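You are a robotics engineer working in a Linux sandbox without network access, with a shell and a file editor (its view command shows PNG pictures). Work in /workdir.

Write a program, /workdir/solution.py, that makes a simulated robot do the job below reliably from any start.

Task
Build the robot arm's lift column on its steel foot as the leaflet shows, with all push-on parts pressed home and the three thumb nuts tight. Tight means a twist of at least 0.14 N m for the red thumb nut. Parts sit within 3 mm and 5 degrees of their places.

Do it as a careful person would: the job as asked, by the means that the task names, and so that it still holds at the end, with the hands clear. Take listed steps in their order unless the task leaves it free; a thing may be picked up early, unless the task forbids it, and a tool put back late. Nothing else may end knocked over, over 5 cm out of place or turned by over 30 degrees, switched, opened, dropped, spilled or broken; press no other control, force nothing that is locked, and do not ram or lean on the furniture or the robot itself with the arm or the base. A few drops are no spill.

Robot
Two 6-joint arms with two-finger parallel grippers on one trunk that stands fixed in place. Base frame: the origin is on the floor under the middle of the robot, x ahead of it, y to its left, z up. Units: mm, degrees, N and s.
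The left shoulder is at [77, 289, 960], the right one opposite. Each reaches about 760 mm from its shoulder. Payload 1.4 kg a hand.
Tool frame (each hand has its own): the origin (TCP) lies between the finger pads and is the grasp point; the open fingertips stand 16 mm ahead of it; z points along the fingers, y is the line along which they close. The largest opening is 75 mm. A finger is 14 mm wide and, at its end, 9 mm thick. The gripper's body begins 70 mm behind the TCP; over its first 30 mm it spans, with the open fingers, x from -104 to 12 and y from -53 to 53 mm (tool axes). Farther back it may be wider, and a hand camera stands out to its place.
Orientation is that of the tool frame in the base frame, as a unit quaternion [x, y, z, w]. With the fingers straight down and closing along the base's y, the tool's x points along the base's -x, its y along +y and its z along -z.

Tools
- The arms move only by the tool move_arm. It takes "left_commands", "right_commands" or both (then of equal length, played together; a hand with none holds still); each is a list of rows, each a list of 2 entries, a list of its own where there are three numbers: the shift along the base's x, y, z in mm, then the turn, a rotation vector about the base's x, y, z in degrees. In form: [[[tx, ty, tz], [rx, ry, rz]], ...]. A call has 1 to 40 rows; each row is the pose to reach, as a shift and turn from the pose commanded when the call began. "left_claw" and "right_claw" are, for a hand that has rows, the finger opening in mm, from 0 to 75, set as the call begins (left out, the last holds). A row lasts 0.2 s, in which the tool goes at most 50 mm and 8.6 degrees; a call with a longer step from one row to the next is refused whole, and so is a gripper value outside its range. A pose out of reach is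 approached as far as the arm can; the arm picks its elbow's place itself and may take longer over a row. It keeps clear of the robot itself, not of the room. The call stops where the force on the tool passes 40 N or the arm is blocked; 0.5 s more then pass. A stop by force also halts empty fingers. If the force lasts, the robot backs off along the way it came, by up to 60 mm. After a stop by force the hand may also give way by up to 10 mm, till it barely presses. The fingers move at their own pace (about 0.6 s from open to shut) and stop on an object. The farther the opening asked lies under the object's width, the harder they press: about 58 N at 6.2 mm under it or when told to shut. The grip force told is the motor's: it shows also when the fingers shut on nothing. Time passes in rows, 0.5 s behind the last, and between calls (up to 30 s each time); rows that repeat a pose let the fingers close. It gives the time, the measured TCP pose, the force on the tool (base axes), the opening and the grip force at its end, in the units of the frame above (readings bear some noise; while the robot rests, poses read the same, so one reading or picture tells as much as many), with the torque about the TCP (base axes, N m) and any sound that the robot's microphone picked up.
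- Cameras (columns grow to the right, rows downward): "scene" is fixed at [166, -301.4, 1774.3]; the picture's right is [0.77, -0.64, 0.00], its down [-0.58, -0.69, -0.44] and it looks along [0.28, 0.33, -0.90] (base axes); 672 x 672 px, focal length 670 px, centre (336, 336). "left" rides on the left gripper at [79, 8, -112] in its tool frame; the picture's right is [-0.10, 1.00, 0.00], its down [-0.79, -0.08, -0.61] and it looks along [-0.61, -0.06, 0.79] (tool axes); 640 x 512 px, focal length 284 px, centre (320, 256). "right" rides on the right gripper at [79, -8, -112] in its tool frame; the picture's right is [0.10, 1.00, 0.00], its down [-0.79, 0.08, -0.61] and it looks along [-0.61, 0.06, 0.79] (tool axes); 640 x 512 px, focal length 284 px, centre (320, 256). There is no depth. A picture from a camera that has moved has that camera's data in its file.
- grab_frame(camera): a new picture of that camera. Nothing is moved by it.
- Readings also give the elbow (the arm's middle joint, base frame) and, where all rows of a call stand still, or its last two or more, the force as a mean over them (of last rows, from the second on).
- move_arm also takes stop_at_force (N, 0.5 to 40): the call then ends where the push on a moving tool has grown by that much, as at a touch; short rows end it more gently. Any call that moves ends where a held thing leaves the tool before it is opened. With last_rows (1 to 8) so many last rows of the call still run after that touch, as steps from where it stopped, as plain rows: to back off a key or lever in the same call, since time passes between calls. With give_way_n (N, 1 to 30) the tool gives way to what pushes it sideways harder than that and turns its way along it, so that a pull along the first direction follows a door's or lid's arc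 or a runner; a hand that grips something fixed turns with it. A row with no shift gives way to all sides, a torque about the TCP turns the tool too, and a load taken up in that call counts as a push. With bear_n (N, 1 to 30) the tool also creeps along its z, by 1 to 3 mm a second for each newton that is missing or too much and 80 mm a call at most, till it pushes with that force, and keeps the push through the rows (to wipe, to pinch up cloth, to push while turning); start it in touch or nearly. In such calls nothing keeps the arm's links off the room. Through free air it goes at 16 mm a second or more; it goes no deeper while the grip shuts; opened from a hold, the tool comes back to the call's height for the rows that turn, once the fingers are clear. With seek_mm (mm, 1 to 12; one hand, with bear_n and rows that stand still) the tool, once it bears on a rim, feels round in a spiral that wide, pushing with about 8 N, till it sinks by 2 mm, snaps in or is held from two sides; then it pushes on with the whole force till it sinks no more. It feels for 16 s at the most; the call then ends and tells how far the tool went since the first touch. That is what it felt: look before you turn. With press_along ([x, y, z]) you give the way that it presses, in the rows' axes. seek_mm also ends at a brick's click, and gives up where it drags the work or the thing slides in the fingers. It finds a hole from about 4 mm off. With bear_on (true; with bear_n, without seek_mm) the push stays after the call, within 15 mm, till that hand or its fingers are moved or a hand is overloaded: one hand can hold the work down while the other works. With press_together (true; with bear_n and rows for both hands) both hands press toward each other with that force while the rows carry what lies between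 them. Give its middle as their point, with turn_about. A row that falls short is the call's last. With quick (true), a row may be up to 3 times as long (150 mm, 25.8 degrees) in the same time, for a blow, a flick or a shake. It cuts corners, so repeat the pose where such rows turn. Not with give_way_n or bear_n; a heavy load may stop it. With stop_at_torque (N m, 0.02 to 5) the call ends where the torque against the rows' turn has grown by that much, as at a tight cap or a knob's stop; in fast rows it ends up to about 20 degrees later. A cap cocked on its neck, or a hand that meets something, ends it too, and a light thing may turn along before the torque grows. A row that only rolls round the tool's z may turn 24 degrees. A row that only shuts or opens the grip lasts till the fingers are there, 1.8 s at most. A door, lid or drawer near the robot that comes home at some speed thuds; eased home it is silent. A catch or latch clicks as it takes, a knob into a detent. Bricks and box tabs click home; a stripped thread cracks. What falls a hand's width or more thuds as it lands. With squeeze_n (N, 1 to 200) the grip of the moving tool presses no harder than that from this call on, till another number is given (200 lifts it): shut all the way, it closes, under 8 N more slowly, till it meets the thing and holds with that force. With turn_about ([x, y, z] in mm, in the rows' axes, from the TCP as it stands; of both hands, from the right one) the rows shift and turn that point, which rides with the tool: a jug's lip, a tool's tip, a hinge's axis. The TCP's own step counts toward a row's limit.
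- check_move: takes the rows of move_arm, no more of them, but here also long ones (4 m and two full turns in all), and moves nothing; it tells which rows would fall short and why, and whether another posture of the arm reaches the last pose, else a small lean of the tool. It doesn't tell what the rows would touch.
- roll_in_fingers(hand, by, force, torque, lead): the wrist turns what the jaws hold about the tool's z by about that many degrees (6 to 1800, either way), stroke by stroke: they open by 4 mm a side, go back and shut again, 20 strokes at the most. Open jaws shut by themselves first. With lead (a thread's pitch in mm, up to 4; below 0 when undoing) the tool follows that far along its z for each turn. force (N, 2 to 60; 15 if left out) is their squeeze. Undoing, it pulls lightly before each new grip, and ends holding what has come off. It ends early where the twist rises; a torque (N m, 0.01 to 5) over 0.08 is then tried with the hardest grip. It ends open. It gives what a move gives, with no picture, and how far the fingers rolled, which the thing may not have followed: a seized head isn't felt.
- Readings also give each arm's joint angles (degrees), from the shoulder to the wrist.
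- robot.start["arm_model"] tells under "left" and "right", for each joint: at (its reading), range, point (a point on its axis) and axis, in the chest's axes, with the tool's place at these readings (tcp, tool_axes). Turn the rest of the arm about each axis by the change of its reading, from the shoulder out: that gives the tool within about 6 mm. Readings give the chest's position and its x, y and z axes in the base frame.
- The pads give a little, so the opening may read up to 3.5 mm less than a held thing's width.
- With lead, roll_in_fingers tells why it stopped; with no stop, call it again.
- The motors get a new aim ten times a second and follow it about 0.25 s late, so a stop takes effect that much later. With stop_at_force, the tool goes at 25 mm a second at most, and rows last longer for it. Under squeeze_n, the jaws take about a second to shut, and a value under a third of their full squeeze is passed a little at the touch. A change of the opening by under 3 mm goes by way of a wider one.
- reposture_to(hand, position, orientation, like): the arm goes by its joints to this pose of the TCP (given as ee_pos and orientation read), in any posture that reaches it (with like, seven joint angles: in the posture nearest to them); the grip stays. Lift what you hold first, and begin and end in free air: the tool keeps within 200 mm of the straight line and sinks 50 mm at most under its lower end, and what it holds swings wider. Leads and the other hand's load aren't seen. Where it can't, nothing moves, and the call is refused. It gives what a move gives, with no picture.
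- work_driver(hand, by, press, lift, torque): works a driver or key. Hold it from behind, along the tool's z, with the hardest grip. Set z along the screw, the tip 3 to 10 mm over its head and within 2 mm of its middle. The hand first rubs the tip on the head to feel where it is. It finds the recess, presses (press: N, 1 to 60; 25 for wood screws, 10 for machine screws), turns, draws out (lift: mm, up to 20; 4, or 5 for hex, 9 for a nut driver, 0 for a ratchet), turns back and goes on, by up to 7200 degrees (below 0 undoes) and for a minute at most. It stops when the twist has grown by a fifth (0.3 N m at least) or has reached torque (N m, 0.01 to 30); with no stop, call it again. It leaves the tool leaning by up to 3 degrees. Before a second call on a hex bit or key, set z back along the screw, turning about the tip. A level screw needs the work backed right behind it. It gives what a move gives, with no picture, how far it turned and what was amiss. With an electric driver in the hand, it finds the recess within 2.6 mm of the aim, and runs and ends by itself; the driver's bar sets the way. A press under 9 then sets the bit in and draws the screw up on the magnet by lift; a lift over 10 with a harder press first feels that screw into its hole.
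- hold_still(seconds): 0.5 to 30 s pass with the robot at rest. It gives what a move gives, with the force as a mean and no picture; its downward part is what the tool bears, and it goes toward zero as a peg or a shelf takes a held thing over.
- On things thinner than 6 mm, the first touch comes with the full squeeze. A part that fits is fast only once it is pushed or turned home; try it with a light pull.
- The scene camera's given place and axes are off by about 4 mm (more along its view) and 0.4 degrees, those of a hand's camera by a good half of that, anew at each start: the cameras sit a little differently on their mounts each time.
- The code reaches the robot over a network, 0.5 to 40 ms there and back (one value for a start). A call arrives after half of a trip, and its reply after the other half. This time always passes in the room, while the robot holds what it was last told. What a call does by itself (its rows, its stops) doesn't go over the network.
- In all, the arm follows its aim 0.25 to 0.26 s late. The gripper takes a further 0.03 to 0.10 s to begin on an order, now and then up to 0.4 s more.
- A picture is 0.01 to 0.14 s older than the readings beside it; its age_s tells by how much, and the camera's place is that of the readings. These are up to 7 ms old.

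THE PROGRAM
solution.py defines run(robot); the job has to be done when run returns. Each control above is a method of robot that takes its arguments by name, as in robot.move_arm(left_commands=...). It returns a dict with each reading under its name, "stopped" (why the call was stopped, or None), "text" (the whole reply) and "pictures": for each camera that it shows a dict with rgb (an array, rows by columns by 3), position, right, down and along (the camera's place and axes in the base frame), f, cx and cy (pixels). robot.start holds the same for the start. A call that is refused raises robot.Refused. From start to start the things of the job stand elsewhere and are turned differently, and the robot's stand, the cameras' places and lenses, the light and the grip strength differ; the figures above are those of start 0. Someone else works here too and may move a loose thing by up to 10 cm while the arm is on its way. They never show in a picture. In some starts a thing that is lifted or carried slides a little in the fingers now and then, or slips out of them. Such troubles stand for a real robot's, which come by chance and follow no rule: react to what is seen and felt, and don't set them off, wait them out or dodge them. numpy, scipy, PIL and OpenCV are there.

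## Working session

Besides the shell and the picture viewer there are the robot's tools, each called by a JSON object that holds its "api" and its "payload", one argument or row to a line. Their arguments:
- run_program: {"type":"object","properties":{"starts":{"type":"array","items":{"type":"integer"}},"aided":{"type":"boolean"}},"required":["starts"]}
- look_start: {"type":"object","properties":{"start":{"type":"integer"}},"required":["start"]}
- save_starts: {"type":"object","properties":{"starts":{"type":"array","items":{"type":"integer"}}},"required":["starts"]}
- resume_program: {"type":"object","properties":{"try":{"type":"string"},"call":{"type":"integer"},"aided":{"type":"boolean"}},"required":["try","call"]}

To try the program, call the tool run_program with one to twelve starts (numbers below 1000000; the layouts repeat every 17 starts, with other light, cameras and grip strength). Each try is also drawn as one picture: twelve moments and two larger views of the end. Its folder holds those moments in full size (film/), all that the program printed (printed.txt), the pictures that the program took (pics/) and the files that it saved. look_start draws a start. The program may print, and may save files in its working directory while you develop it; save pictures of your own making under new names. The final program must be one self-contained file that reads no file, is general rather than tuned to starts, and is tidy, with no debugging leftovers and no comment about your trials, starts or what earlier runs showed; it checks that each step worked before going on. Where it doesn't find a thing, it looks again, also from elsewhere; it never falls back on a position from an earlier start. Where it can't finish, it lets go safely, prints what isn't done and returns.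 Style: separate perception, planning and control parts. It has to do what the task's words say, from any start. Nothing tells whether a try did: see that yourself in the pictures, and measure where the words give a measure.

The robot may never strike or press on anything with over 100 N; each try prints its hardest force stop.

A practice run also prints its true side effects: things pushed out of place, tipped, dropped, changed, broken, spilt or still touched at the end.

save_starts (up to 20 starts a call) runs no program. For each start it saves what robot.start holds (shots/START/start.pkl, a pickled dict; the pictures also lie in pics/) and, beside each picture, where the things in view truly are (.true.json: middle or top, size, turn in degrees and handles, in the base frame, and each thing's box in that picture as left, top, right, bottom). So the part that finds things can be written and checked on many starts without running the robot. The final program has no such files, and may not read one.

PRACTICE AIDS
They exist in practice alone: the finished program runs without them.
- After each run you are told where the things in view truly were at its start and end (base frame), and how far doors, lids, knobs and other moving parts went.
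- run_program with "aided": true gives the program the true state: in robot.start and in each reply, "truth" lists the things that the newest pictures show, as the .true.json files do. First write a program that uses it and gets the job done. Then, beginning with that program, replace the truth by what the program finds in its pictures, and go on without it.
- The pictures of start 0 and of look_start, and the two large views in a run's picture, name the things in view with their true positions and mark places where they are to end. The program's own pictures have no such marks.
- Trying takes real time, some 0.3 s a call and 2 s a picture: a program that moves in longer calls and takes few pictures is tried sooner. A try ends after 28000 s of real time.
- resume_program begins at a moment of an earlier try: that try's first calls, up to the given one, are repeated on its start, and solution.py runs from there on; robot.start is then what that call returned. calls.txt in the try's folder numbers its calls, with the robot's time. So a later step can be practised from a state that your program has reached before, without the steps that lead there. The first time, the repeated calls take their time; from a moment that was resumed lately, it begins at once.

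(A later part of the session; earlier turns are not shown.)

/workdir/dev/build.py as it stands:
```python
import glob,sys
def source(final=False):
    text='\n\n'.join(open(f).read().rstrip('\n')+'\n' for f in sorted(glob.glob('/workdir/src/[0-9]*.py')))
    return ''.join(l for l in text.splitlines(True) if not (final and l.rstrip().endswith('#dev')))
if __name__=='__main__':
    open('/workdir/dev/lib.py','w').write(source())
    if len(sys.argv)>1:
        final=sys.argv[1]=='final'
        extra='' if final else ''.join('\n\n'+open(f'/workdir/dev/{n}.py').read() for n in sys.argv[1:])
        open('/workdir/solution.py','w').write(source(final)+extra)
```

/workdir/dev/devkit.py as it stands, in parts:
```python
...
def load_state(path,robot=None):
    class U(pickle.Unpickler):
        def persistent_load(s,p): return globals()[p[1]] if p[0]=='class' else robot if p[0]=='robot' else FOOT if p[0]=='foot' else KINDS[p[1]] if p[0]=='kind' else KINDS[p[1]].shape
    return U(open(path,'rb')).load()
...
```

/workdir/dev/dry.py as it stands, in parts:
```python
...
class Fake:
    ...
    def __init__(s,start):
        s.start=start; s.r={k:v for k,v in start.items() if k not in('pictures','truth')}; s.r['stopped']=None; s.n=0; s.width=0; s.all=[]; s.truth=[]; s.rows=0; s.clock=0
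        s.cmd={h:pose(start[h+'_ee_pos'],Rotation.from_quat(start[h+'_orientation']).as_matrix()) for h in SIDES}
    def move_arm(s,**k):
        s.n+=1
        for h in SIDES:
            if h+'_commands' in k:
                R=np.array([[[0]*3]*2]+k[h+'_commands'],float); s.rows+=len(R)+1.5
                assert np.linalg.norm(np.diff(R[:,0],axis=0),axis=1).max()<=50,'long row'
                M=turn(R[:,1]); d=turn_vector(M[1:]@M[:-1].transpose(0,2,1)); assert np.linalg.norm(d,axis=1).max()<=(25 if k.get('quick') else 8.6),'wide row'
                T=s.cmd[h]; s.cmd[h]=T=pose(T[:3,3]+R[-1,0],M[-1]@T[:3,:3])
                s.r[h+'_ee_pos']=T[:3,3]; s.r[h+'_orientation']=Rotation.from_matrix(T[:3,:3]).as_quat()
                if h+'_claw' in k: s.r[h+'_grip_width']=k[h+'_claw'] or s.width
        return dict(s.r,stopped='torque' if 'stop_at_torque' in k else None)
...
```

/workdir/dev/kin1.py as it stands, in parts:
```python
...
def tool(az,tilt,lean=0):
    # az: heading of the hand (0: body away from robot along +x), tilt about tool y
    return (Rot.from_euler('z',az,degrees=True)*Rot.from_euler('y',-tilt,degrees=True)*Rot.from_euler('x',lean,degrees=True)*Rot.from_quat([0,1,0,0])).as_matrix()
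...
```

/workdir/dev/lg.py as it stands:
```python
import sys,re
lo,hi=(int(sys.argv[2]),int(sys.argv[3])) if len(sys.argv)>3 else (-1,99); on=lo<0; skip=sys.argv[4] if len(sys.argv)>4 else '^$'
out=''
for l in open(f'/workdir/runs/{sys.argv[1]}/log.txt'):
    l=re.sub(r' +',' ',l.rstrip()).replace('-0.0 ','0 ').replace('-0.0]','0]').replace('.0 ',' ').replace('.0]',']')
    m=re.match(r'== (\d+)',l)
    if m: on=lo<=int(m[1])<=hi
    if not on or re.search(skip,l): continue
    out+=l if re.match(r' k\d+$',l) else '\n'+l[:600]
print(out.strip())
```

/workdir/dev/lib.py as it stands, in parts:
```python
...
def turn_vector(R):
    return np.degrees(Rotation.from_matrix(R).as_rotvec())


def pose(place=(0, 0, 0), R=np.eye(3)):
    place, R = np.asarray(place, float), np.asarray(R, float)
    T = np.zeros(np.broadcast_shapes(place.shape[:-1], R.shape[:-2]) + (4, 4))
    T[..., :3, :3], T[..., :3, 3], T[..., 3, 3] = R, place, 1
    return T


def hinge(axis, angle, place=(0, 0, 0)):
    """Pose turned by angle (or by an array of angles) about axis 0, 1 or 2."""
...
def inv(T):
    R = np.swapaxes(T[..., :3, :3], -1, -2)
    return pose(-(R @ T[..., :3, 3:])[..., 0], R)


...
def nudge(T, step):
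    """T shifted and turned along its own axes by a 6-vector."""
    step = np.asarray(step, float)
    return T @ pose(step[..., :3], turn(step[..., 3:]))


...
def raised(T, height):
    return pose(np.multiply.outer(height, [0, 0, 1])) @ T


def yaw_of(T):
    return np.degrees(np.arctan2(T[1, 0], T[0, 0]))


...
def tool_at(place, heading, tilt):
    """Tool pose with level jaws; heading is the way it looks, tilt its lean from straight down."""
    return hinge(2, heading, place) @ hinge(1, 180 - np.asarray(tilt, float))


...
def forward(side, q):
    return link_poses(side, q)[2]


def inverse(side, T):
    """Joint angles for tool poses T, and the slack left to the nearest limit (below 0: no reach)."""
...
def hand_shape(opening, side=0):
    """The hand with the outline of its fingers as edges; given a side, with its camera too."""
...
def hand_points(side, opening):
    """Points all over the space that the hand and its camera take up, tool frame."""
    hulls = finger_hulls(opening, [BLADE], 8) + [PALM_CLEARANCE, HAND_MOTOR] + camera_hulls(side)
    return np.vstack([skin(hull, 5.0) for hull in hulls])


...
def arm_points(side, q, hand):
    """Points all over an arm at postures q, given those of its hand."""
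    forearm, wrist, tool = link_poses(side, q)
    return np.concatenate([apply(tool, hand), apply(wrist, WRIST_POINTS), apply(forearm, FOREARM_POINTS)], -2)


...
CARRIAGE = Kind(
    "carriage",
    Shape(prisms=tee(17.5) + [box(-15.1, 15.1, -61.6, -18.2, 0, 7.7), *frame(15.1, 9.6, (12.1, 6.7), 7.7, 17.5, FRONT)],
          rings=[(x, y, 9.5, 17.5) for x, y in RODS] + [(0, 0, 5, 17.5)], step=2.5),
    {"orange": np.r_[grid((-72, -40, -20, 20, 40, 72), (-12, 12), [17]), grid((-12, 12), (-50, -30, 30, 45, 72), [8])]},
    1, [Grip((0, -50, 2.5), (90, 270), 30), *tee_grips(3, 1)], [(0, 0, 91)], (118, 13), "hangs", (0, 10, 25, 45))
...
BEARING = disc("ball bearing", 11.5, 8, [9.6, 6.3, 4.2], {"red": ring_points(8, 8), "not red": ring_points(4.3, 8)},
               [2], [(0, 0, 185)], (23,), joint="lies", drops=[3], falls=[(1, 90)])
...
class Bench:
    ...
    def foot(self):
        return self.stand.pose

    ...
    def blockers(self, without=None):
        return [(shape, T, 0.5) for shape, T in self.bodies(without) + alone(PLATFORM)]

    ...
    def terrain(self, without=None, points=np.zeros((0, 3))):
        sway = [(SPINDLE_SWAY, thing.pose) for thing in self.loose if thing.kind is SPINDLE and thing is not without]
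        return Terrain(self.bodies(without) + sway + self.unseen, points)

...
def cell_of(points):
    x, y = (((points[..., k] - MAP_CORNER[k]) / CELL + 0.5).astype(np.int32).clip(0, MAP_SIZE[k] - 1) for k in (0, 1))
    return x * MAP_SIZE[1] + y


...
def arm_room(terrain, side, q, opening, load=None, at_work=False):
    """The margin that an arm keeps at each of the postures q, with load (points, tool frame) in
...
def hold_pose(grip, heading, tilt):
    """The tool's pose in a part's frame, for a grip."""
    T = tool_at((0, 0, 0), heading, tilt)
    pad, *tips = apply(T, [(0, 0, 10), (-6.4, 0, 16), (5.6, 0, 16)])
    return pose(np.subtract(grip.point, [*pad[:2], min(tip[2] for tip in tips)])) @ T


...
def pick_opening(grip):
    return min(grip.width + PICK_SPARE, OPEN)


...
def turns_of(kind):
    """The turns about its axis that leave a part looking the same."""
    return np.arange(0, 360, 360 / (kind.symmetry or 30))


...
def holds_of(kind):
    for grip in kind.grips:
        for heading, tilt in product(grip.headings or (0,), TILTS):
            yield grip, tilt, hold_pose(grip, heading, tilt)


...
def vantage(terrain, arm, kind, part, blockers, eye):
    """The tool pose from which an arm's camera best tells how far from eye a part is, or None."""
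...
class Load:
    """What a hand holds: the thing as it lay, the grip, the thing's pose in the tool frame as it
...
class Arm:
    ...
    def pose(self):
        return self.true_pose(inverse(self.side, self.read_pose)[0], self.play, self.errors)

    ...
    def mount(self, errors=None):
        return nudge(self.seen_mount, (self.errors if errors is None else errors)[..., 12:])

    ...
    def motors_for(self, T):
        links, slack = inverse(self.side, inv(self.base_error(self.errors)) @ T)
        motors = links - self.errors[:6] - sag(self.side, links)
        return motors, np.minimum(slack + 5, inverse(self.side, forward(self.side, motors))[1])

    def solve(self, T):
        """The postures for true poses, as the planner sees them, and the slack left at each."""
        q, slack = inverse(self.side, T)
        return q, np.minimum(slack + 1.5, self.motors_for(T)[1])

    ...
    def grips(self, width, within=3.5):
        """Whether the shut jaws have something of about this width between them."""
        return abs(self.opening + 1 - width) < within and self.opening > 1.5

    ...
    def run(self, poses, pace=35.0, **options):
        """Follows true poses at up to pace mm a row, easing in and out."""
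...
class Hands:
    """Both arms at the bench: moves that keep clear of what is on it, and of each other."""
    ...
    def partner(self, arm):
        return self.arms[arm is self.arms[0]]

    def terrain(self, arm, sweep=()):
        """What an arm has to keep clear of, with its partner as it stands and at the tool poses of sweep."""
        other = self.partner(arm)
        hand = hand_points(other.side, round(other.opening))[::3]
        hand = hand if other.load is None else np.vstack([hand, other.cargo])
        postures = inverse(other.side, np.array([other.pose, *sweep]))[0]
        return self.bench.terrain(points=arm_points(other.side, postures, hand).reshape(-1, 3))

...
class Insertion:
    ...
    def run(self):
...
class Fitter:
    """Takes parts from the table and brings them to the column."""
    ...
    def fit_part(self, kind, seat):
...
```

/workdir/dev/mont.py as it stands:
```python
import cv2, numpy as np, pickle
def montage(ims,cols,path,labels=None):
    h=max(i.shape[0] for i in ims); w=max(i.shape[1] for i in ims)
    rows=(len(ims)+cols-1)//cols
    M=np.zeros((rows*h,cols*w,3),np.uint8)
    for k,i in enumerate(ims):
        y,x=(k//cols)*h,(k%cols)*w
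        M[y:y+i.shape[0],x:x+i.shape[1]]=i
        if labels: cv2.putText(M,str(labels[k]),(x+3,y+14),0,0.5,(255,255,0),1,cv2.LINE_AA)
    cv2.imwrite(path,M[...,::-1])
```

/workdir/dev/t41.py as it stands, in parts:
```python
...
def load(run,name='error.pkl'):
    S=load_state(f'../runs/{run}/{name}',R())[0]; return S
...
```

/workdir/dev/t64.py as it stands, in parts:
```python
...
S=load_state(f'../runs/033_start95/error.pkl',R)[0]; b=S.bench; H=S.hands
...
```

```bash
cd /workdir/dev; python build.py devkit exp11; cat t64.py | head -30; cat > t66.py <<'E'
from dry import *
R=Fake(pickle.load(open('../shots/0/start.pkl','rb'))); S=load_state('../runs/033_start95/error.pkl',R)[0]
b=S.bench; H=S.hands
print(b.foot[:3,3],b.mat)
for t in b.loose: print(t.kind.name,t.pose[:3,3])
for s,T in b.fixtures+b.unseen: print(len(s.pieces),T[:3,3],yaw_of(T),np.vstack(s.pieces).min(0),np.vstack(s.pieces).max(0))
t=[t for t in b.loose if t.kind is BEARING][0]
ter=b.terrain(without=t)
for arm in H.arms:
  for grip,tilt,hold in holds_of(BEARING):
    tools=t.pose@hinge(2,turns_of(BEARING))@hold
    q,sl=arm.solve(raised(tools[:,None],np.array([0,15,40.]))); sl=sl.min(1)
    ok=np.flatnonzero(sl>2)
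    print(arm.name,tilt,sl.max().round(1),[int(arm_room(ter,arm.side,q[k,0],pick_opening(grip),at_work=True)[0]) for k in ok])
E
python t66.py
```

```text
from dry import *
d=pickle.load(open(f'../shots/0/start.pkl','rb')); R=Fake(d)
S=load_state(f'../runs/033_start95/error.pkl',R)[0]; b=S.bench; H=S.hands
t=[t for t in b.loose if t.kind is BEARING][0]; print(t.pose[:3,3],b.foot[:3,3],[(x.kind.name,x.pose[:2,3]) for x in b.loose])
ter=b.terrain(); seat=b.foot@pose(BEARING.seats[0])
for arm in H.arms:
    for grip,tilt,hold in holds_of(BEARING):
        seats=seat@hinge(2,turns_of(BEARING)); q,sl=arm.solve(raised((seats@hold)[:,None],np.array([3,20,38.])))
        ok=sl.min(1)>2; room=[arm_room(ter,arm.side,q[k,0],32,at_work=True)[0] for k in np.flatnonzero(ok)]
        print(arm.name,tilt,round(best_place(ter,arm,BEARING,seat,grip,hold)[0],1),round(best_pick(b.terrain(t),arm,t,grip,hold)[0],1),ok.sum(),max(room,default=None))
[345.23   9.58 742.  ] [[ 204. -312.]
 [ 740.  332.]]
thumb nut [ 351.86 -235.09  742.09]
thumb nut [ 581.64 -231.98  742.02]
thumb nut [ 622.13 -306.53  741.94]
hand wheel [ 422.1  -312.45  741.98]
ball bearing [519.2  -94.52 741.87]
25 [550.91  10.13 742.  ] 0.3428890446740787 [  -4. -214.    0.] [200.  214.  263.6]
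2 [494.93 -44.85 741.74] 0.0003538688764915162 [-22. -28.   0.] [22. 28. 21.]
5 [  0.   0. 742.] 0.0 [ 150. -900.    0.] [1200.  900.  900.]
left -30 2.7 [-1]
left -26 -1.0 []
left -21 -5.8 []
left -18 -9.6 []
left -15 -11.8 []
left -10 -15.6 []
left -5 -26.1 []
left 0 -38.6 []
left 8 -68.4 []
left 16 -50.6 []
left 24 -15.4 []
left 32 18.7 [-1, -1, -1, -1, -1, -1]
left 39 48.4 [-1, -1, -1, -1, -1, -1, -1, -1]
left 45 59.3 [-1, -1, -1, -1, -1, -1, -1, -1, -1, -1]
left 51 61.0 [-1, -1, -1, -1, -1, -1, -1, -1, -1, -1]
left 56 61.4 [-1, -1, -1, -1, -1, -1, -1, -1, -1, -1]
left 60 57.5 [-1, -1, -1, -1, -1, -1, -1, -1, -1, -1]
right -30 24.4 [-1, -1, -1, -1, -1, -1]
right -26 23.3 [-1, -1, -1, -1, -1, -1]
right -21 21.9 [-1, -1, -1, -1, -1, -1]
right -18 22.2 [-1, -1, -1, -1, -1, -1]
right -15 22.4 [-1, -1, -1, -1, -1, -1, -1, -1]
right -10 22.5 [-1, -1, -1, -1, -1, -1, -1, -1]
right -5 22.2 [-1, -1, 0, -1, -1, -1, -1, -1]
right 0 21.6 [-1, -1, -1, 0, -1, -1, -1, -1, -1]
right 8 20.6 [-1, -1, -1, -1, -1, -1, -1, -1, -1, -1, -1, -1, -1, -1, -1, -1, -1, -1, -1]
right 16 43.7 [-1, -1, -1, -1, -1, -1, -1, -1, -1, -1, -1, -1, -1, -1, -1, -1, -1, -1, -1]
right 24 59.9 [-1, -1, -1, -1, -1, -1, -1, -1, -1, -1, -1, -1, -1, -1, -1, -1, 0]
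right 32 72.1 [-1, -1, -1, -1, -1, -1, -1, -1, -1, -1, -1, -1, -1, -1, -1, -1, -1]
right 39 69.3 [-1, -1, -1, -1, 0, -1, -1, -1, -1, -1, -1, -1, -1, -1, -1]
right 45 63.5 [-1, -1, -1, -1, 0, -1, -1, -1, -1, -1, -1, -1, -1, -1, -1]
right 51 57.5 [-1, -1, -1, -1, 0, -1, -1, -1, -1, -1, -1, -1, -1, -1, -1]
right 56 50.2 [-1, -1, -1, -1, -1, -1, -1, -1, -1, -1, -1, -1, -1, -1, -1]
right 60 46.2 [-1, -1, -1, -1, -1, -1, -1, -1, -1, -1, -1, -1, -1, -1, -1]
```

```bash
cd /workdir/dev; cat >> t66.py <<'E'
print('----')
arm=H.arms[1]; grip=BEARING.grips[0]
for tilt in (0,24,39,51):
    hold=hold_pose(grip,0,tilt); tools=t.pose@hinge(2,turns_of(BEARING))@hold
    q,sl=arm.solve(tools)
    for k in np.flatnonzero(sl>2)[::2]:
        hp=hand_points(-1,round(pick_opening(grip))); P=arm_points(-1,q[k],hp)
        hit=P[:,2]<ter.levels[1][cell_of(P)]
        if hit.any(): print(tilt,round(yaw_of(tools[k])+180)%360,hit.sum(),P[hit].mean(0).round(),(P[hit].max(0)-P[hit].min(0)).round(),np.flatnonzero(hit).max()>=len(hp))
E
python t66.py | sed -n '/----/,$p'; ls ../runs/033_start95 | head -100 | tr '\n' ' '
```

```text
----
0 84 66 [549. -75. 760.] [74. 78. 42.] False
0 108 13 [549. -87. 754.] [ 8. 13. 22.] False
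0 132 1 [546. -78. 752.] [0. 0. 0.] False
0 264 26 [ 549. -101.  753.] [ 8. 26. 22.] False
0 288 259 [ 572. -139.  789.] [ 47. 105.  85.] False
0 312 589 [ 592. -126.  807.] [ 96.  96. 172.] True
24 0 6 [517. -70. 744.] [5. 8. 2.] False
24 24 21 [575. -97. 813.] [ 99.  40. 100.] False
24 48 33 [562. -95. 781.] [54. 41. 95.] False
24 72 23 [550. -96. 756.] [12. 29. 32.] False
24 96 23 [549. -91. 755.] [ 9. 25. 22.] False
24 120 57 [ 589. -167.  814.] [ 64. 128. 105.] False
24 276 22 [549. -95. 755.] [ 5. 26. 22.] False
24 300 25 [547. -87. 764.] [140. 132.  99.] False
24 324 55 [488. -49. 827.] [207. 108.  97.] False
24 348 3 [595. -72. 840.] [6. 9. 6.] False
39 0 5 [518. -70. 744.] [1. 8. 2.] False
39 24 3 [507. -70. 744.] [4. 5. 2.] False
39 48 4 [ 546. -107.  752.] [1. 1. 2.] False
39 72 12 [ 548. -100.  752.] [ 5. 18. 21.] False
39 96 31 [ 553. -102.  761.] [18. 43. 40.] False
39 300 25 [463.  -9. 783.] [130. 119.  65.] False
39 324 93 [394.  -3. 802.] [43. 22. 39.] False
39 348 35 [359. -61. 804.] [15. 16. 30.] False
51 0 3 [520. -68. 744.] [2. 6. 1.] False
51 24 3 [509. -70. 744.] [4. 5. 1.] False
51 48 5 [ 537. -100.  752.] [47. 33. 12.] False
51 72 15 [ 547. -105.  752.] [ 4. 26. 12.] False
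51 96 60 [ 565. -122.  781.] [ 77. 118. 137.] True
51 300 33 [448.  -4. 802.] [131. 119. 161.] True
51 324 151 [393.  -2. 792.] [ 62.  30. 173.] True
51 348 65 [356. -59. 792.] [ 25.  16. 175.] True
calls.txt error.pkl film film.png k001_pick.pkl k002_pick.pkl k003_pick.pkl k004_pick.pkl k005_pick.pkl k006_sense.pkl k007_sense.pkl k008_sense.pkl k009_done.pkl k010_pick.pkl k011_pick.pkl k012_sense.pkl k013_sense.pkl k014_sense.pkl k015_sense.pkl k016_sense.pkl k017_sense.pkl k018_sense.pkl k019_pick.pkl k020_pick.pkl k021_sense.pkl k022_sense.pkl k023_done.pkl k024_pick.pkl k025_pick.pkl k026_sense.pkl k027_sense.pkl k028_done.pkl k029_pick.pkl k030_pick.pkl k031_sense.pkl k032_sense.pkl k033_done.pkl k034_pick.pkl k035_pick.pkl k036_sense.pkl k037_sense.pkl k038_done.pkl k039_pick.pkl k040_pick.pkl k041_sense.pkl k042_sense.pkl k043_sense.pkl k044_done.pkl k045_pick.pkl k046_pick.pkl k047_sense.pkl k048_sense.pkl k049_done.pkl k050_pick.pkl k051_pick.pkl k052_sense.pkl k053_sense.pkl k054_done.pkl k055_done.pkl k056_pick.pkl k057_pick.pkl k058_sense.pkl k059_sense.pkl k060_done.pkl k061_pick.pkl k062_pick.pkl k063_sense.pkl k064_sense.pkl k065_done.pkl k066_pick.pkl k067_pick.pkl k068_sense.pkl k069_sense.pkl k070_done.pkl k071_pick.pkl k072_pick.pkl k073_pick.pkl k074_pick.pkl k075_sense.pkl k076_sense.pkl k077_done.pkl k078_pick.pkl k079_pick.pkl k080_sense.pkl k081_sense.pkl k082_sense.pkl k083_done.pkl k084_pick.pkl k085_pick.pkl k086_sense.pkl k087_sense.pkl k088_sense.pkl k089_sense.pkl k090_done.pkl log.txt pics printed.txt solution.py state0.pkl state1.pkl 
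```

```bash
cd /workdir/dev; python lg.py 033_start98 7 7 | cut -c1-260; python lg.py 033_start95 1 1 | cut -c1-260 | grep -v '^ *[0-9-]*:' | head -60; cat kv.py
```

```text
== 7 carriage (0, 0, 91) call 291 t 544.8 cpu 180
 plan True left merit 28.2 tilt 8 grip (0.00,37.7,3) 36.3 drop 45 stroke 0 slant 0 t 544.8 carriage
 pick fit 0.80 [0.3 0 0 0.3 -0.2 0.4] k41
 pick fit 0.75 [0.2 0.1 0.1 0 0 0] k42
 hold [0 -0.1 -0.2 0.2 0 0]
 shut c300 F [-0.1 -0.3 0.5] w 35.0
 vantage 0.97 8
 CUT c303 F [2 0.4 5.2] w 75.1 stopped in row 11 (right hand): the force on the t snap
 anchor (0.76) [-0.9 -0.6 -0.5] held 0.61 [0 0.1 0.7 0 -0.5 0.2] slid 0.59 [-0.1 0.1 0.8 0 -0.6 0.3] k43
 off [0 1 7.8 0.3 0.2 0.1] truth ([0.2 1],[129 149],0,0)
 anchor (0.75) [-0.5 -0.5 -0.3] held 0.61 [-0.1 0.1 0.7 0 -0.5 0.2] slid 0.62 [0 0.1 0.7 0 -0.5 0.2] k44
 off [0 0.4 1.5 -0.2 0.1 -0.1] truth ([0.1 0],[123 143],0,1)
 112:111.5 [-0.3 0.2] 0.90 ; 45:44.8 [-0.5 -0.3] 0.10 ; anchor (0.75) [-0.5 0.2 0] k45
 on column 1.10 [-0.3 0.6 0.5 0.5 -0.2 -0.1] 0.78 0.94 258
 seen at 0.46 0.86 truth ([0.2 1],[0 18],0,0)
 foot 0.70 734 [0.4 0.7 0.2 0 0 0.2] ([350 166 838],-86.0,0)
== 1 limit switch (0, -52, 56) call 229 t 413.2 cpu 161
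 plan True right merit 26.3 tilt 32 grip (5,0,13.5) 6.9 drop 0 stroke 0 slant 0 t 413.2 limit switch
 pick fit 0.89 [0.1 0.3 0 0.2 0 1.5] k10
 pick fit 0.67 [0.2 0.3 -0.1 0 0 0] k11
 hold [-0.1 0 -0.3 0 -0.1 0]
 shut c237 F [-0.5 0.2 0.1] w 5.9
 vantage 0.42 12
 anchor (0.57,0.73) [0.7 -0.7 0] [-0.4 -0.9 -0.8] held 0.74 [5.1 0.3 -1.6 -0.1 -0.1 0] slid 0.70 [5.6 0.3 -1.8 -0.1 -0.1 0] k12
 off [3.9 -0.4 6.7 0.2 0.2 0.2] truth ([2 1],[20 46],0,0)
 anchor (0.59,0.74) [1.2 -1 -0.2] [-0.4 -1 -0.7] held 0.66 [5 0.3 -1.6 -0.1 0.3 0.1] slid 0.62 [5.4 0.3 -1.8 -0.1 0.4 0] k13
 off [-0.5 -0.2 -0.7 0.3 0.3 -0.1] truth ([6 1],[12 38],0,0)
 bear 11 at 0.5 c249 d [-1.1 0.2] F [-2.3 -3.7 15.8] w 5.9
 bear 11 at 0.7 c254 d [-0.9 0.5] F [-1.1 -2.7 15.9] w 5.9
 bear 11 at 0.4 c259 d [-1.3 0.8] F [-0.9 -2.2 16.8] w 5.9
 bear 11 at 0.2 c264 d [-0.6 0.1] F [-1.4 -3.7 18] w 5.9
 anchor (0.58,0.72) [1 -1.2 -0.4] [-0.3 -0.9 -0.5] held 0.66 [4.4 0.3 -1.1 -0.1 0.1 -0.1] slid 0.67 [4.6 0.3 -1.2 -0.1 0.2 -0.1] k14
 off [-0.1 2.6 4 0.4 -0.7 -0.2] truth ([5 -2],[16 43],0,1)
 anchor (0.57,0.72) [1.1 -0.9 0] [-0.3 -1 -0.6] held 0.60 [4.4 0.4 -1.8 -0.1 0 0.1] slid 0.60 [5.5 0.3 -1.8 -0.1 0.3 0] k15
 off [-0.6 -0.6 -0.3 -0.2 0.2 0] truth ([5 1],[13 39],0,0)
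 bear 11 at 0.5 c276 d [-0.6 -1] F [-1.1 -2 15.8] w 5.9
 bear 11 at 0.5 c281 d [-0.9 -0.9] F [-1.7 -2.6 15.6] w 5.9
 bear 11 at 0.4 c286 d [-0.8 -1.2] F [0.3 -1.4 18.3] w 5.9
 bear 11 at 0.4 c291 d [-0.5 -1.1] F [-1 -2.2 16.5] w 5.9
 anchor (0.59,0.72) [0.2 -0.6 -0.2] [-0.3 -1.1 -0.7] held 0.66 [3.1 0.3 -1.1 0 -0.3 0.1] slid 0.65 [5.1 0.4 -1.5 0 -0.1 0] k16
 off [-0.3 2.1 3.1 0.3 -0.3 -0.1] truth ([4 -2],[16 42],0,0)
 anchor (0.56,0.72) [-0.2 -0.1 0.3] [-0.1 -1 -0.7] held 0.61 [2.3 0.3 -0.5 0 0.2 0.2] slid 0.69 [5.1 0.3 -1.5 -0.1 0.2 0] k17
 off [2.1 1.4 -0.3 0.2 0.2 -0.1] truth ([3 -1],[13 39],0,0)
 anchor (0.56,0.71) [0.8 -0.9 -0.1] [-0.2 -1.1 -0.7] held 0.63 [-0.1 0 -0.3 0 -0.1 0.2] slid 0.63 [-0.1 0 -0.3 0 -0.1 0.2] k18
 off [-1 -1 -1.5 0 0.3 0.1] truth ([6 2],[12 38],0,0)
 bear 11 at -3.7 c304 d [1.7 -2.9] F [1.5 3.6 6.3] w 5.9
 bear 17 at -5 c305 d [0.8 -4.6] F [-2.4 0.7 9.5] w 5.9
 bear 11 at 0.5 c310 d [0.7 -0.8] F [-0.7 -1.3 16.3] w 5.9
 bear 11 at 0.4 c315 d [0.7 -1] F [-1.8 -1.5 14.3] w 5.9
 bear 11 at 0.4 c320 d [-1.2 -0.1] F [-2.1 -2.6 15.5] w 5.9
 bear 11 at -4.2 c325 d [0.2 -3.4] F [-0.7 0.7 5.7] w 5.9
 bear 17 at -5.1 c326 d [0 -4.1] F [1.3 1.4 13.4] w 5.9
 bear 11 at 0.5 c331 d [0.2 0.1] F [-0.7 -2.7 18.3] w 5.9
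 bear 11 at -3.8 c336 d [1.9 -1.6] F [-0.1 4.1 6.7] w 5.9
 bear 17 at -5 c337 d [1.7 -3.1] F [-0.5 2 11.1] w 5.9
 bear 11 at 0.1 c342 d [1 -0.8] F [-2 -3.2 17.3] w 5.9
 TROUBLE Trouble("it doesn't find its way in") fit_part:2507>put_on:2484>run:2094>work_on:2168>pass_gate:2182
 set down c350 d [0 -0.9] F [-1.2 0.9 2.2] w 5.9
 plan True right merit 25.8 tilt 24 grip (0,0,13.5) 6.9 drop 0 stroke 0 slant 0 t 579.2 limit switch
 pick fit 0.79 [-2.7 -0.2 -2.1 0.2 0 0] k19
 pick fit 0.70 [0.3 -0.4 0.4 0.1 0.1 -0.1] k20
 hold [0.5 0 -0.8 0 -0.2 0]
 shut c358 F [0 -0.3 1.6] w 6.1
 vantage 0.35 9
 anchor (0.59,0.78) [0.5 -0.6 0.3] [-0.1 -0.8 0.6] held 0.58 [-3.2 0.2 0.1 0.1 -0.4 0.2] slid 0.58 [-3.3 0.2 0.1 0.1 -0.5 0.2] k21
 off [-3.5 0.7 10.4 0.3 -0.5 0.3] truth ([3 0],[20 47],0,3)
 anchor (0.59,0.79) [0.4 -0.6 0] [-0.4 -0.4 -0.2] held 0.56 [-3.1 0.4 0.2 0.1 -0.6 0.1] slid 0.56 [-3.2 0.3 0.2 0.1 -0.6 0.1] k22
 off [0.8 0 -0.1 0.2 -0.3 0] truth ([-1 1],[9 36],0,2)
 anchor (0.61,0.80) [0.3 -0.5 -0.4] [-0.2 -0.4 -0.1] k23
 on column 0.40 [-0.3 -0.7 0.5 -1.3 -0.2 0.3] 0.67 0.86 307
 seen at 0.50 0.76 snap truth ([0 0],[0 27],0,2)
 foot 0.73 1459 [-0.8 -0.9 -0.2 -0.4 0.1 0.1] ([348 10 838],-90.0,0)
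from lib import *
from mont import montage
import glob
exec(open('devkit.py').read())
def kept(run,n):
    d=pickle.load(open(glob.glob(f'../runs/{run}/k{n:03d}_*.pkl')[0],'rb')); return [thaw(v) for v in d['views']],[(KINDS[a].shape,T) for a,T in d['items']]
if __name__=='__main__':
    run=sys.argv[1]; half=int(sys.argv[2]); scale=float(sys.argv[3]); over=sys.argv[4]=='o'; ims=[]; lab=[]
    for n in sys.argv[5:]:
        V,items=kept(run,int(n.split(':')[0]))
        for j,v in enumerate(V):
            if ':' in n and j!=int(n.split(':')[1]): continue
            crop=around(v,apply(items[0][1],[(0,0,10)])[0],half) if half else None
            ims.append(draw(v,items if over else [],scale,crop)); lab.append(f'{n}/{j}')
    montage(ims,min(len(ims),max(1,int(1500//ims[0].shape[1]))),'../tmp/a.png',lab)
```

```bash
cd /workdir/dev; python kv.py 033_start95 45 4 o 11 12 18 21 22:1; python - <<'E'
from mont import *
import cv2,subprocess
subprocess.run('cp ../tmp/a.png ../tmp/b.png; python kv.py 033_start95 45 4 n 11 12 18 21 22:1',shell=True)
a=cv2.imread('../tmp/a.png'); b=cv2.imread('../tmp/b.png'); import numpy as np
cv2.imwrite('../tmp/a.png',np.vstack([b,a]))
E
```

```text
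(no output)
```

View /workdir/tmp/a.png

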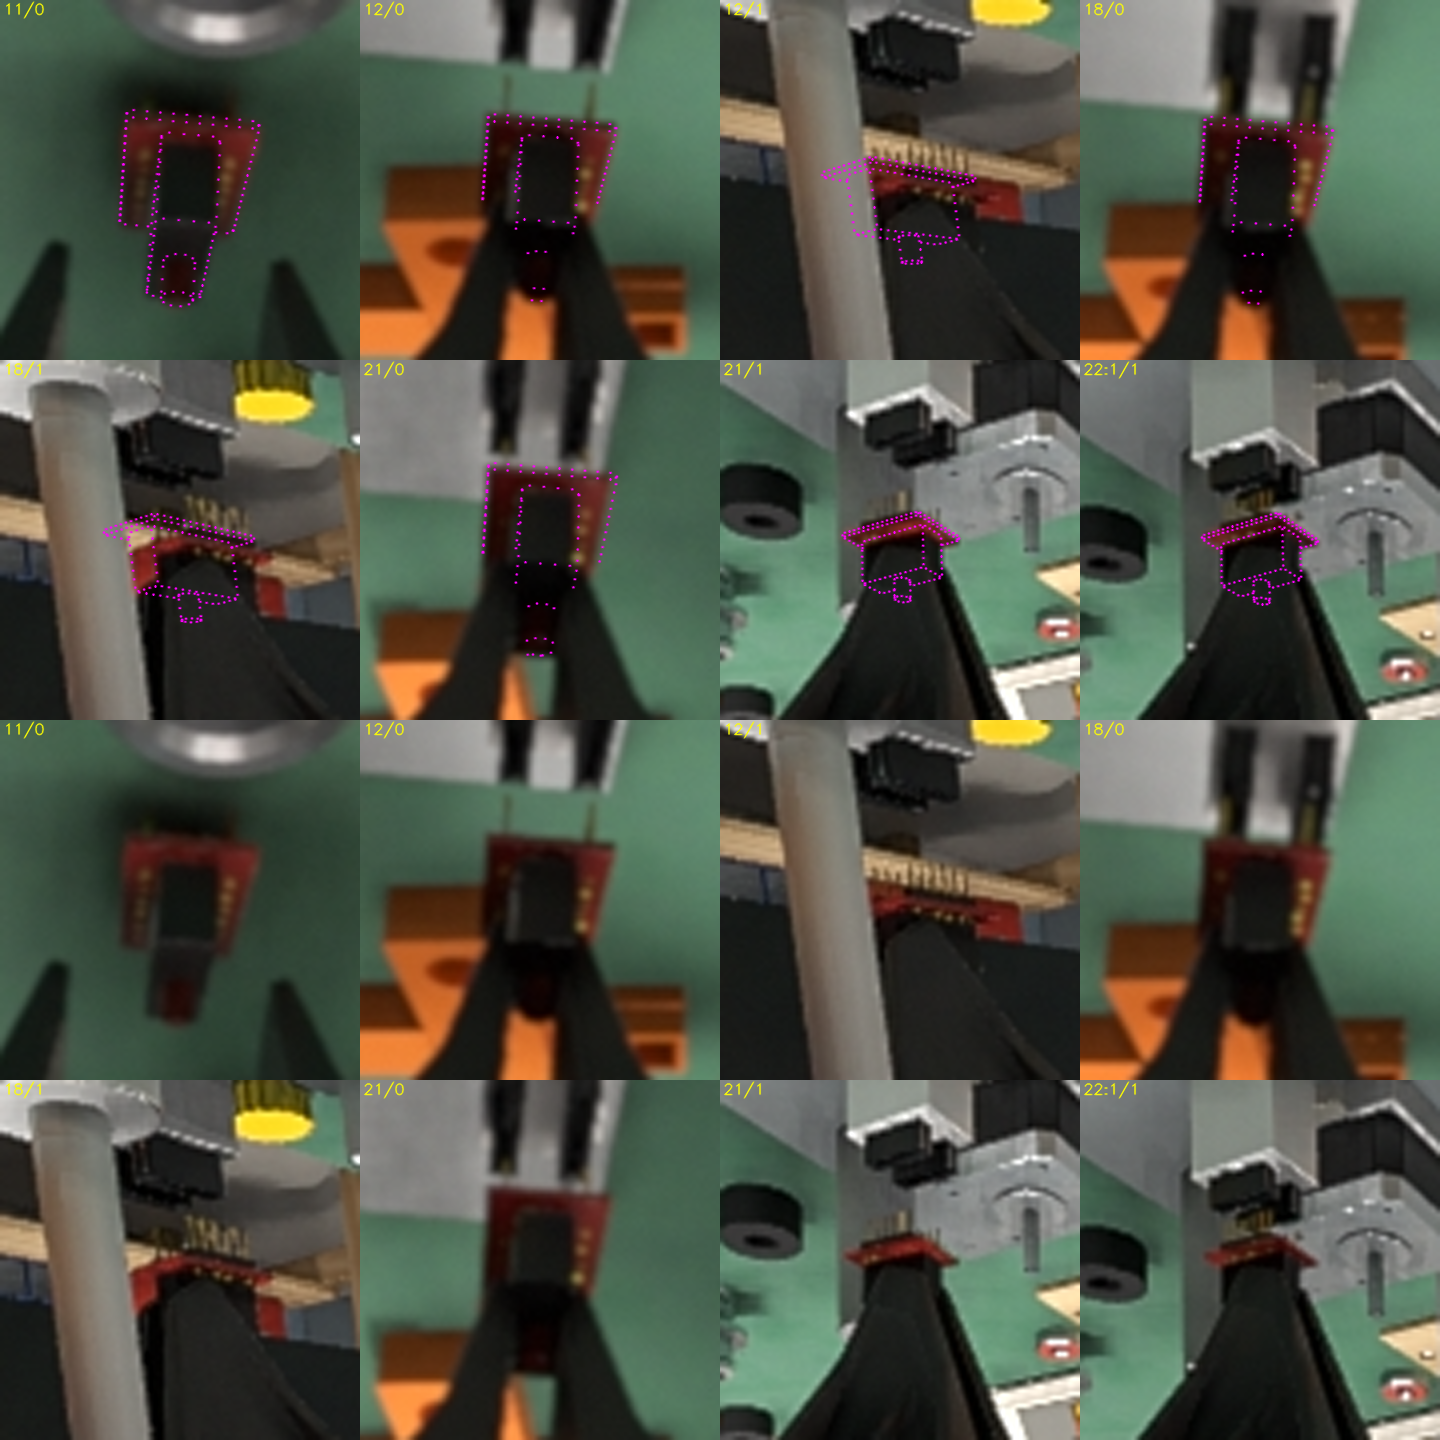

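```bash
cd /workdir/dev; sed -n 299,306p ../runs/033_start98/calls.txt | cut -c1-400; grep -n "CUT" ../runs/033_start*/log.txt ../runs/03[12]_start*/log.txt | cut -c1-220; cat > t67.py <<'E'
from dry import *
R=Fake(pickle.load(open('../shots/0/start.pkl','rb'))); S=load_state('../runs/033_start98/state7.pkl',R)[0]; H=S.hands; b=H.bench
for a in H.arms:
    for k,v in a.reply.items():
        if k.startswith(a.name): R.r[k]=v
    R.cmd[a.name]=a.aim
print(b.foot[:3,3],yaw_of(b.foot))
r0=Hands.route
def route(s,arm,T,o):
    legs=r0(s,arm,T,o)
    if legs and arm.name=='right':
        ter=s.terrain(arm)
        for leg,_ in legs:
            print('leg',len(leg)); rm=arm_room(ter,arm.side,leg,75)
            for q,r in list(zip(leg,rm))[::3]: print('  ',q.round(),forward(arm.side,q)[:3,3].round(),r)
        print('left',s.partner(arm).posture,s.partner(arm).pose[:3,3])
    return legs
Hands.route=route
F=Fitter(H,S); F.fit_part(CARRIAGE,CARRIAGE.seats[0])
E
python t67.py
```

```text
299 565.2 s move_arm
300 566.7 s move_arm
301 568.0 s move_arm
302 572.2 s move_arm
303 575.1 s move_arm
304 577.3 s move_arm
305 577.4 s grab_frame
306 578.9 s move_arm
../runs/033_start94/log.txt:21:  CUT c78 F [1.4 4.4 -1.0] w 41.5  
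../runs/033_start98/log.txt:167:  CUT c303 F [2.0 0.4 5.2] w 75.1 stopped in row 11 (right hand): the force on the t snap
../runs/031_start88/log.txt:257:  CUT c451 F [-0.2 0.4 0.0] w 41.0  
../runs/031_start88/log.txt:398:  CUT c624 F [0.0 -0.1 1.4] w 74.4  
../runs/031_start88/log.txt:399:  CUT c625 F [-0.1 -0.6 2.1] w 74.4  
../runs/031_start88/log.txt:411:  CUT c643 F [0.1 0.3 2.1] w 74.4  
../runs/031_start88/log.txt:412:  CUT c644 F [0.4 1.0 -1.7] w 74.4  
../runs/031_start88/log.txt:424:  CUT c662 F [0.8 1.1 -2.2] w 74.4  
../runs/031_start88/log.txt:425:  CUT c663 F [1.0 0.2 -3.5] w 74.4  
[335.51 164.31 742.  ] -86.58710544748666
leg 1
   [43. 22. 84. 33. 45. 38.] [ 342.  103. 1016.] 24
leg 62
   [42. 21. 84. 34. 44. 38.] [ 352.   93. 1017.] 24
   [38. 20. 84. 36. 42. 36.] [ 377.   62. 1017.] 24
   [34. 19. 84. 39. 39. 34.] [ 399.   29. 1018.] 24
   [29. 18. 84. 41. 37. 32.] [ 418.   -5. 1018.] 24
   [25. 17. 84. 43. 34. 30.] [ 434.  -41. 1019.] 24
   [21. 16. 84. 46. 32. 28.] [ 445.  -78. 1021.] 24
   [17. 15. 84. 48. 29. 26.] [ 453. -114. 1022.] 24
   [13. 14. 84. 50. 27. 24.] [ 458. -151. 1023.] 24
   [ 8. 13. 84. 53. 24. 22.] [ 459. -188. 1025.] 24
   [ 4. 12. 84. 55. 22. 20.] [ 457. -224. 1027.] 24
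   [-0. 11. 84. 57. 19. 18.] [ 451. -259. 1029.] 24
   [-4. 10. 84. 60. 17. 16.] [ 442. -293. 1032.] 24
   [-9.  9. 84. 62. 14. 14.] [ 430. -325. 1034.] 24
   [-13.   8.  84.  65.  12.  12.] [ 415. -355. 1037.] 24
   [-17.   7.  84.  67.   9.  10.] [ 398. -383. 1040.] 24
   [-21.   6.  84.  69.   7.   8.] [ 378. -409. 1043.] 24
   [-25.   5.  84.  72.   4.   6.] [ 356. -432. 1047.] 24
   [-30.   4.  84.  74.   2.   4.] [ 333. -453. 1050.] 24
   [-34.   3.  84.  76.  -1.   2.] [ 308. -471. 1054.] 24
   [-36.   2.  87.  77.  -1.   1.] [ 290. -475. 1043.] 24
   [-38.   1.  92.  76.  -0.   0.] [ 275. -471. 1026.] 24
leg 1
   [-39.   1.  94.  75.  -0.  -0.] [ 270. -470. 1020.] 18
left [-12.6   13.16 105.15  61.79  -0.04  21.84] [332.55 222.17 913.37]
leg 1
   [-39.   1.  94.  76.   0.  -0.] [ 270. -470. 1020.] 18
leg 73
   [-39.   1.  92.  76.  -0.   0.] [ 272. -473. 1025.] 24
   [-40.   3.  87.  79.  -0.   1.] [ 276. -481. 1041.] 24
   [-40.   4.  82.  81.  -1.   2.] [ 280. -489. 1057.] 24
   [-40.   6.  77.  83.  -1.   2.] [ 283. -496. 1072.] 24
   [-41.   7.  71.  86.  -2.   3.] [ 285. -503. 1086.] 24
   [-41.   9.  66.  88.  -2.   3.] [ 287. -509. 1100.] 24
   [-39.   9.  65.  87.  -0.   5.] [ 304. -500. 1101.] 24
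   [-34.  10.  66.  85.   3.   8.] [ 329. -482. 1096.] 24
   [-30.  10.  68.  82.   5.  10.] [ 353. -461. 1090.] 24
   [-26.  10.  69.  80.   8.  12.] [ 374. -437. 1085.] 24
   [-22.  11.  70.  77.  11.  14.] [ 393. -411. 1080.] 24
   [-18.  11.  71.  75.  14.  17.] [ 410. -383. 1075.] 24
   [-13.  11.  73.  72.  16.  19.] [ 425. -353. 1071.] 24
   [-9. 12. 74. 70. 19. 21.] [ 436. -321. 1066.] 24
   [-5. 12. 75. 67. 22. 24.] [ 445. -288. 1062.] 24
   [-1. 12. 76. 65. 24. 26.] [ 450. -254. 1058.] 24
   [ 3. 12. 78. 62. 27. 28.] [ 452. -219. 1055.] 24
   [ 8. 13. 79. 60. 30. 30.] [ 451. -184. 1052.] 24
   [12. 13. 80. 57. 33. 33.] [ 446. -149. 1049.] 24
   [16. 13. 81. 54. 35. 35.] [ 438. -114. 1046.] 24
   [20. 14. 83. 52. 38. 37.] [ 426.  -79. 1043.] 24
   [24. 14. 84. 49. 41. 40.] [ 411.  -45. 1041.] 24
   [28. 14. 85. 47. 44. 42.] [ 393.  -13. 1039.] 24
   [33. 15. 86. 44. 46. 44.] [ 371.   17. 1037.] 24
   [37. 15. 87. 42. 49. 46.] [ 347.   46. 1036.] 24
leg 1
   [37. 15. 87. 42. 49. 46.] [ 347.   46. 1036.] 24
left [-21.77  16.6   83.95  72.03   3.48  24.96] [371.54 166.47 982.76]
leg 1
   [37. 15. 87. 42. 49. 46.] [ 346.   46. 1035.] 24
leg 49
   [38. 15. 86. 43. 48. 48.] [ 345.   49. 1035.] 24
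   [40. 17. 83. 46. 45. 51.] [ 340.   60. 1035.] 24
   [43. 19. 79. 50. 43. 55.] [ 334.   70. 1034.] 24
   [45. 20. 76. 53. 40. 58.] [ 328.   80. 1034.] 24
   [48. 22. 73. 56. 37. 62.] [ 320.   89. 1034.] 24
   [50. 24. 69. 59. 34. 66.] [ 312.   97. 1034.] 24
   [53. 25. 66. 63. 31. 69.] [ 304.  105. 1034.] 24
   [55. 27. 62. 66. 28. 73.] [ 294.  113. 1035.] 24
   [58. 29. 59. 69. 26. 76.] [ 285.  120. 1036.] 24
   [60. 30. 55. 73. 23. 80.] [ 274.  126. 1037.] 24
   [63. 32. 52. 76. 20. 84.] [ 264.  132. 1039.] 24
   [64. 35. 51. 76. 16. 88.] [ 265.  139. 1020.] 24
   [66. 39. 51. 76. 12. 93.] [272. 146. 991.] 24
   [67. 42. 51. 75.  8. 98.] [277. 152. 963.] 24
   [ 68.  46.  51.  75.   4. 103.] [281. 156. 934.] 24
   [ 69.  50.  51.  74.  -0. 108.] [283. 159. 906.] 24
   [ 70.  54.  51.  74.  -5. 113.] [285. 161. 878.] 18
leg 1
   [ 70.  54.  51.  74.  -5. 113.] [285. 161. 878.] 18
left [38.99  0.61 93.93 75.48 -0.01  0.01] [ 269.95  469.93 1020.  ]
leg 3
   [ 70.  54.  51.  74.  -5. 113.] [285. 161. 878.] 18
leg 2
   [ 70.  54.  47.  77.  -5. 113.] [285. 162. 892.] 24
leg 3
   [ 70.  55.  46.  78.  -5. 112.] [285. 163. 892.] 24
left [38.99  0.61 93.93 75.48 -0.01  0.01] [ 269.95  469.93 1020.  ]
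leg 3
   [ 70.  55.  49.  75.  -5. 112.] [285. 162. 878.] 18
leg 1
   [ 70.  55.  46.  78.  -5. 112.] [285. 163. 892.] 24
leg 3
   [ 70.  55.  46.  78.  -5. 112.] [285. 163. 892.] 24
left [38.99  0.61 93.93 75.48 -0.01  0.01] [ 269.95  469.93 1020.  ]
```

```bash
cd /workdir/dev; cat ../runs/033_start98/printed.txt | head -20 | cut -c1-300; cat > t67.py <<'E'
from dry import *
import dry
R=Fake(pickle.load(open('../shots/0/start.pkl','rb'))); S=load_state('../runs/033_start98/state7.pkl',R)[0]; H=S.hands; b=H.bench
k=pickle.load(open('../runs/033_start98/k043_sense.pkl','rb')); tool=k['views'][0]['tool']; part=k['items'][0][1]
print(tool[:3,3],inverse(1,tool))
L,Rr=H.arms
t=[t for t in b.loose if t.kind is CARRIAGE][0]; b.loose.remove(t)
def put(a,T,w):
    M=forward(a.side,a.motors_for(T)[0]); a.reply=dict(a.reply); a.reply[a.name+'_ee_pos']=M[:3,3]; a.reply[a.name+'_orientation']=Rotation.from_matrix(M[:3,:3]).as_quat(); a.reply[a.name+'_grip_width']=w
rng=np.random.default_rng(1)
lib.log=lambda *a,**k:print(*map(fmt,a))
for i in range(6):
    put(L,nudge(tool,rng.normal(0,1,6)*[1,1,1,.2,.2,.2]*(i>0)),35); L.load=Load(t,CARRIAGE.grips[3],inv(tool)@part,inv(tool)@part)
    put(Rr,nudge(tool_at((270,-470,1020),-39,10),rng.normal(0,1,6)*[2,2,2,.2,.2,.2]),75)
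    P=raised(b.foot@pose(CARRIAGE.seats[0]),122)
    T=vantage(H.terrain(Rr),Rr,CARRIAGE,P,b.blockers()+[(hand_shape(35,1),L.pose,1.)],(L.pose@L.mount())[:3,3])
    legs=H.route(Rr,T,75); q=np.vstack([l for l,_ in legs]); P=forward(-1,q)
    s=np.r_[0,np.cumsum(np.maximum(np.linalg.norm(np.diff(P[:,:3,3],axis=0),axis=1),5*np.linalg.norm(turn_vector(P[1:,:3,:3]@P[:-1,:3,:3].transpose(0,2,1)),axis=1)))]/38
    print(T[:3,3].round(),'rows',s[-1].round(1))
    for r in (3,6,8,10,11): j=np.searchsorted(s,r).clip(0,len(s)-1); print('   ',r,q[j].round(),P[j,:3,3].round())
E
python t67.py
```

```text
[373.01 166.4  982.05] (array([-21.64,  17.48,  82.99,  72.68,   3.31,  24.67]), np.float64(15.324440589933403))
vantage 0.96 8
[ 347.   46. 1036.] rows 21.3
    3 [-38.  10.  65.  87.  -0.   5.] [ 306. -500. 1101.]
    6 [-26.  10.  69.  80.   8.  12.] [ 375. -437. 1084.]
    8 [-18.  11.  71.  75.  13.  16.] [ 411. -383. 1075.]
    10 [-9. 12. 74. 70. 19. 21.] [ 437. -321. 1066.]
    11 [-5. 12. 75. 67. 22. 23.] [ 445. -288. 1062.]
vantage 0.96 8
[ 347.   46. 1036.] rows 21.3
    3 [-39.  10.  64.  88.  -0.   5.] [ 304. -502. 1101.]
    6 [-26.  11.  68.  80.   8.  12.] [ 373. -440. 1085.]
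    8 [-18.  11.  71.  75.  13.  16.] [ 410. -387. 1076.]
    10 [-10.  12.  73.  70.  19.  21.] [ 436. -327. 1067.]
    11 [-6. 12. 74. 68. 21. 23.] [ 444. -294. 1063.]
vantage 0.96 8
[ 347.   46. 1036.] rows 21.4
    3 [-39.   9.  66.  87.  -1.   5.] [ 299. -500. 1101.]
    6 [-26.  10.  70.  80.   8.  12.] [ 369. -440. 1085.]
    8 [-18.  10.  72.  75.  13.  16.] [ 405. -387. 1076.]
    10 [-10.  11.  74.  70.  18.  21.] [ 432. -327. 1067.]
    11 [-6. 11. 75. 68. 21. 23.] [ 441. -295. 1063.]
vantage 0.96 8
[ 347.   46. 1036.] rows 21.3
    3 [-39.   9.  65.  87.  -0.   6.] [ 302. -503. 1101.]
    6 [-27.  10.  69.  80.   8.  12.] [ 372. -441. 1085.]
    8 [-18.  11.  71.  75.  13.  17.] [ 408. -388. 1076.]
    10 [-10.  12.  74.  70.  19.  21.] [ 435. -328. 1067.]
    11 [-6. 12. 75. 68. 21. 23.] [ 444. -295. 1063.]
vantage 0.96 8
[ 347.   46. 1036.] rows 21.3
    3 [-39.   9.  67.  87.  -0.   6.] [ 301. -502. 1100.]
    6 [-26.  10.  70.  79.   8.  12.] [ 372. -439. 1083.]
    8 [-18.  10.  72.  74.  14.  17.] [ 409. -385. 1074.]
    10 [-10.  11.  75.  69.  19.  21.] [ 435. -323. 1065.]
    11 [-5. 11. 76. 67. 22. 24.] [ 444. -290. 1061.]
vantage 0.96 8
[ 347.   46. 1036.] rows 18.9
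    3 [-23.   7.  86.  72.   8.   5.] [ 364. -409. 1029.]
    6 [-11.  10.  84.  66.  16.  12.] [ 414. -331. 1029.]
    8 [-4. 10. 84. 63. 21. 17.] [ 430. -278. 1027.]
    10 [ 5. 11. 85. 58. 26. 23.] [ 438. -211. 1026.]
    11 [ 7. 12. 85. 57. 28. 25.] [ 438. -188. 1026.]
```

```bash
cd /workdir/runs/033_start98; ls film pics | head -40; python - <<'E'
import cv2
a=cv2.imread('film.png'); print(a.shape)
E
```

```text
film:
00_0s.png
01_63s.png
02_129s.png
03_161s.png
04_266s.png
05_388s.png
06_537s.png
07_750s.png
08_1035s.png
09_1214s.png
10_1422s.png
11_1602s.png

pics:
000_left.json
000_left.png
000_right.json
000_right.png
000_scene.json
000_scene.png
004_left.json
004_left.png
006_left.json
006_left.png
008_left.json
008_left.png
011_left.json
011_left.png
013_left.json
013_left.png
017_right.json
017_right.png
020_right.json
020_right.png
022_right.json
022_right.png
024_right.json
024_right.png
027_right.json
(1000, 1280, 3)
```

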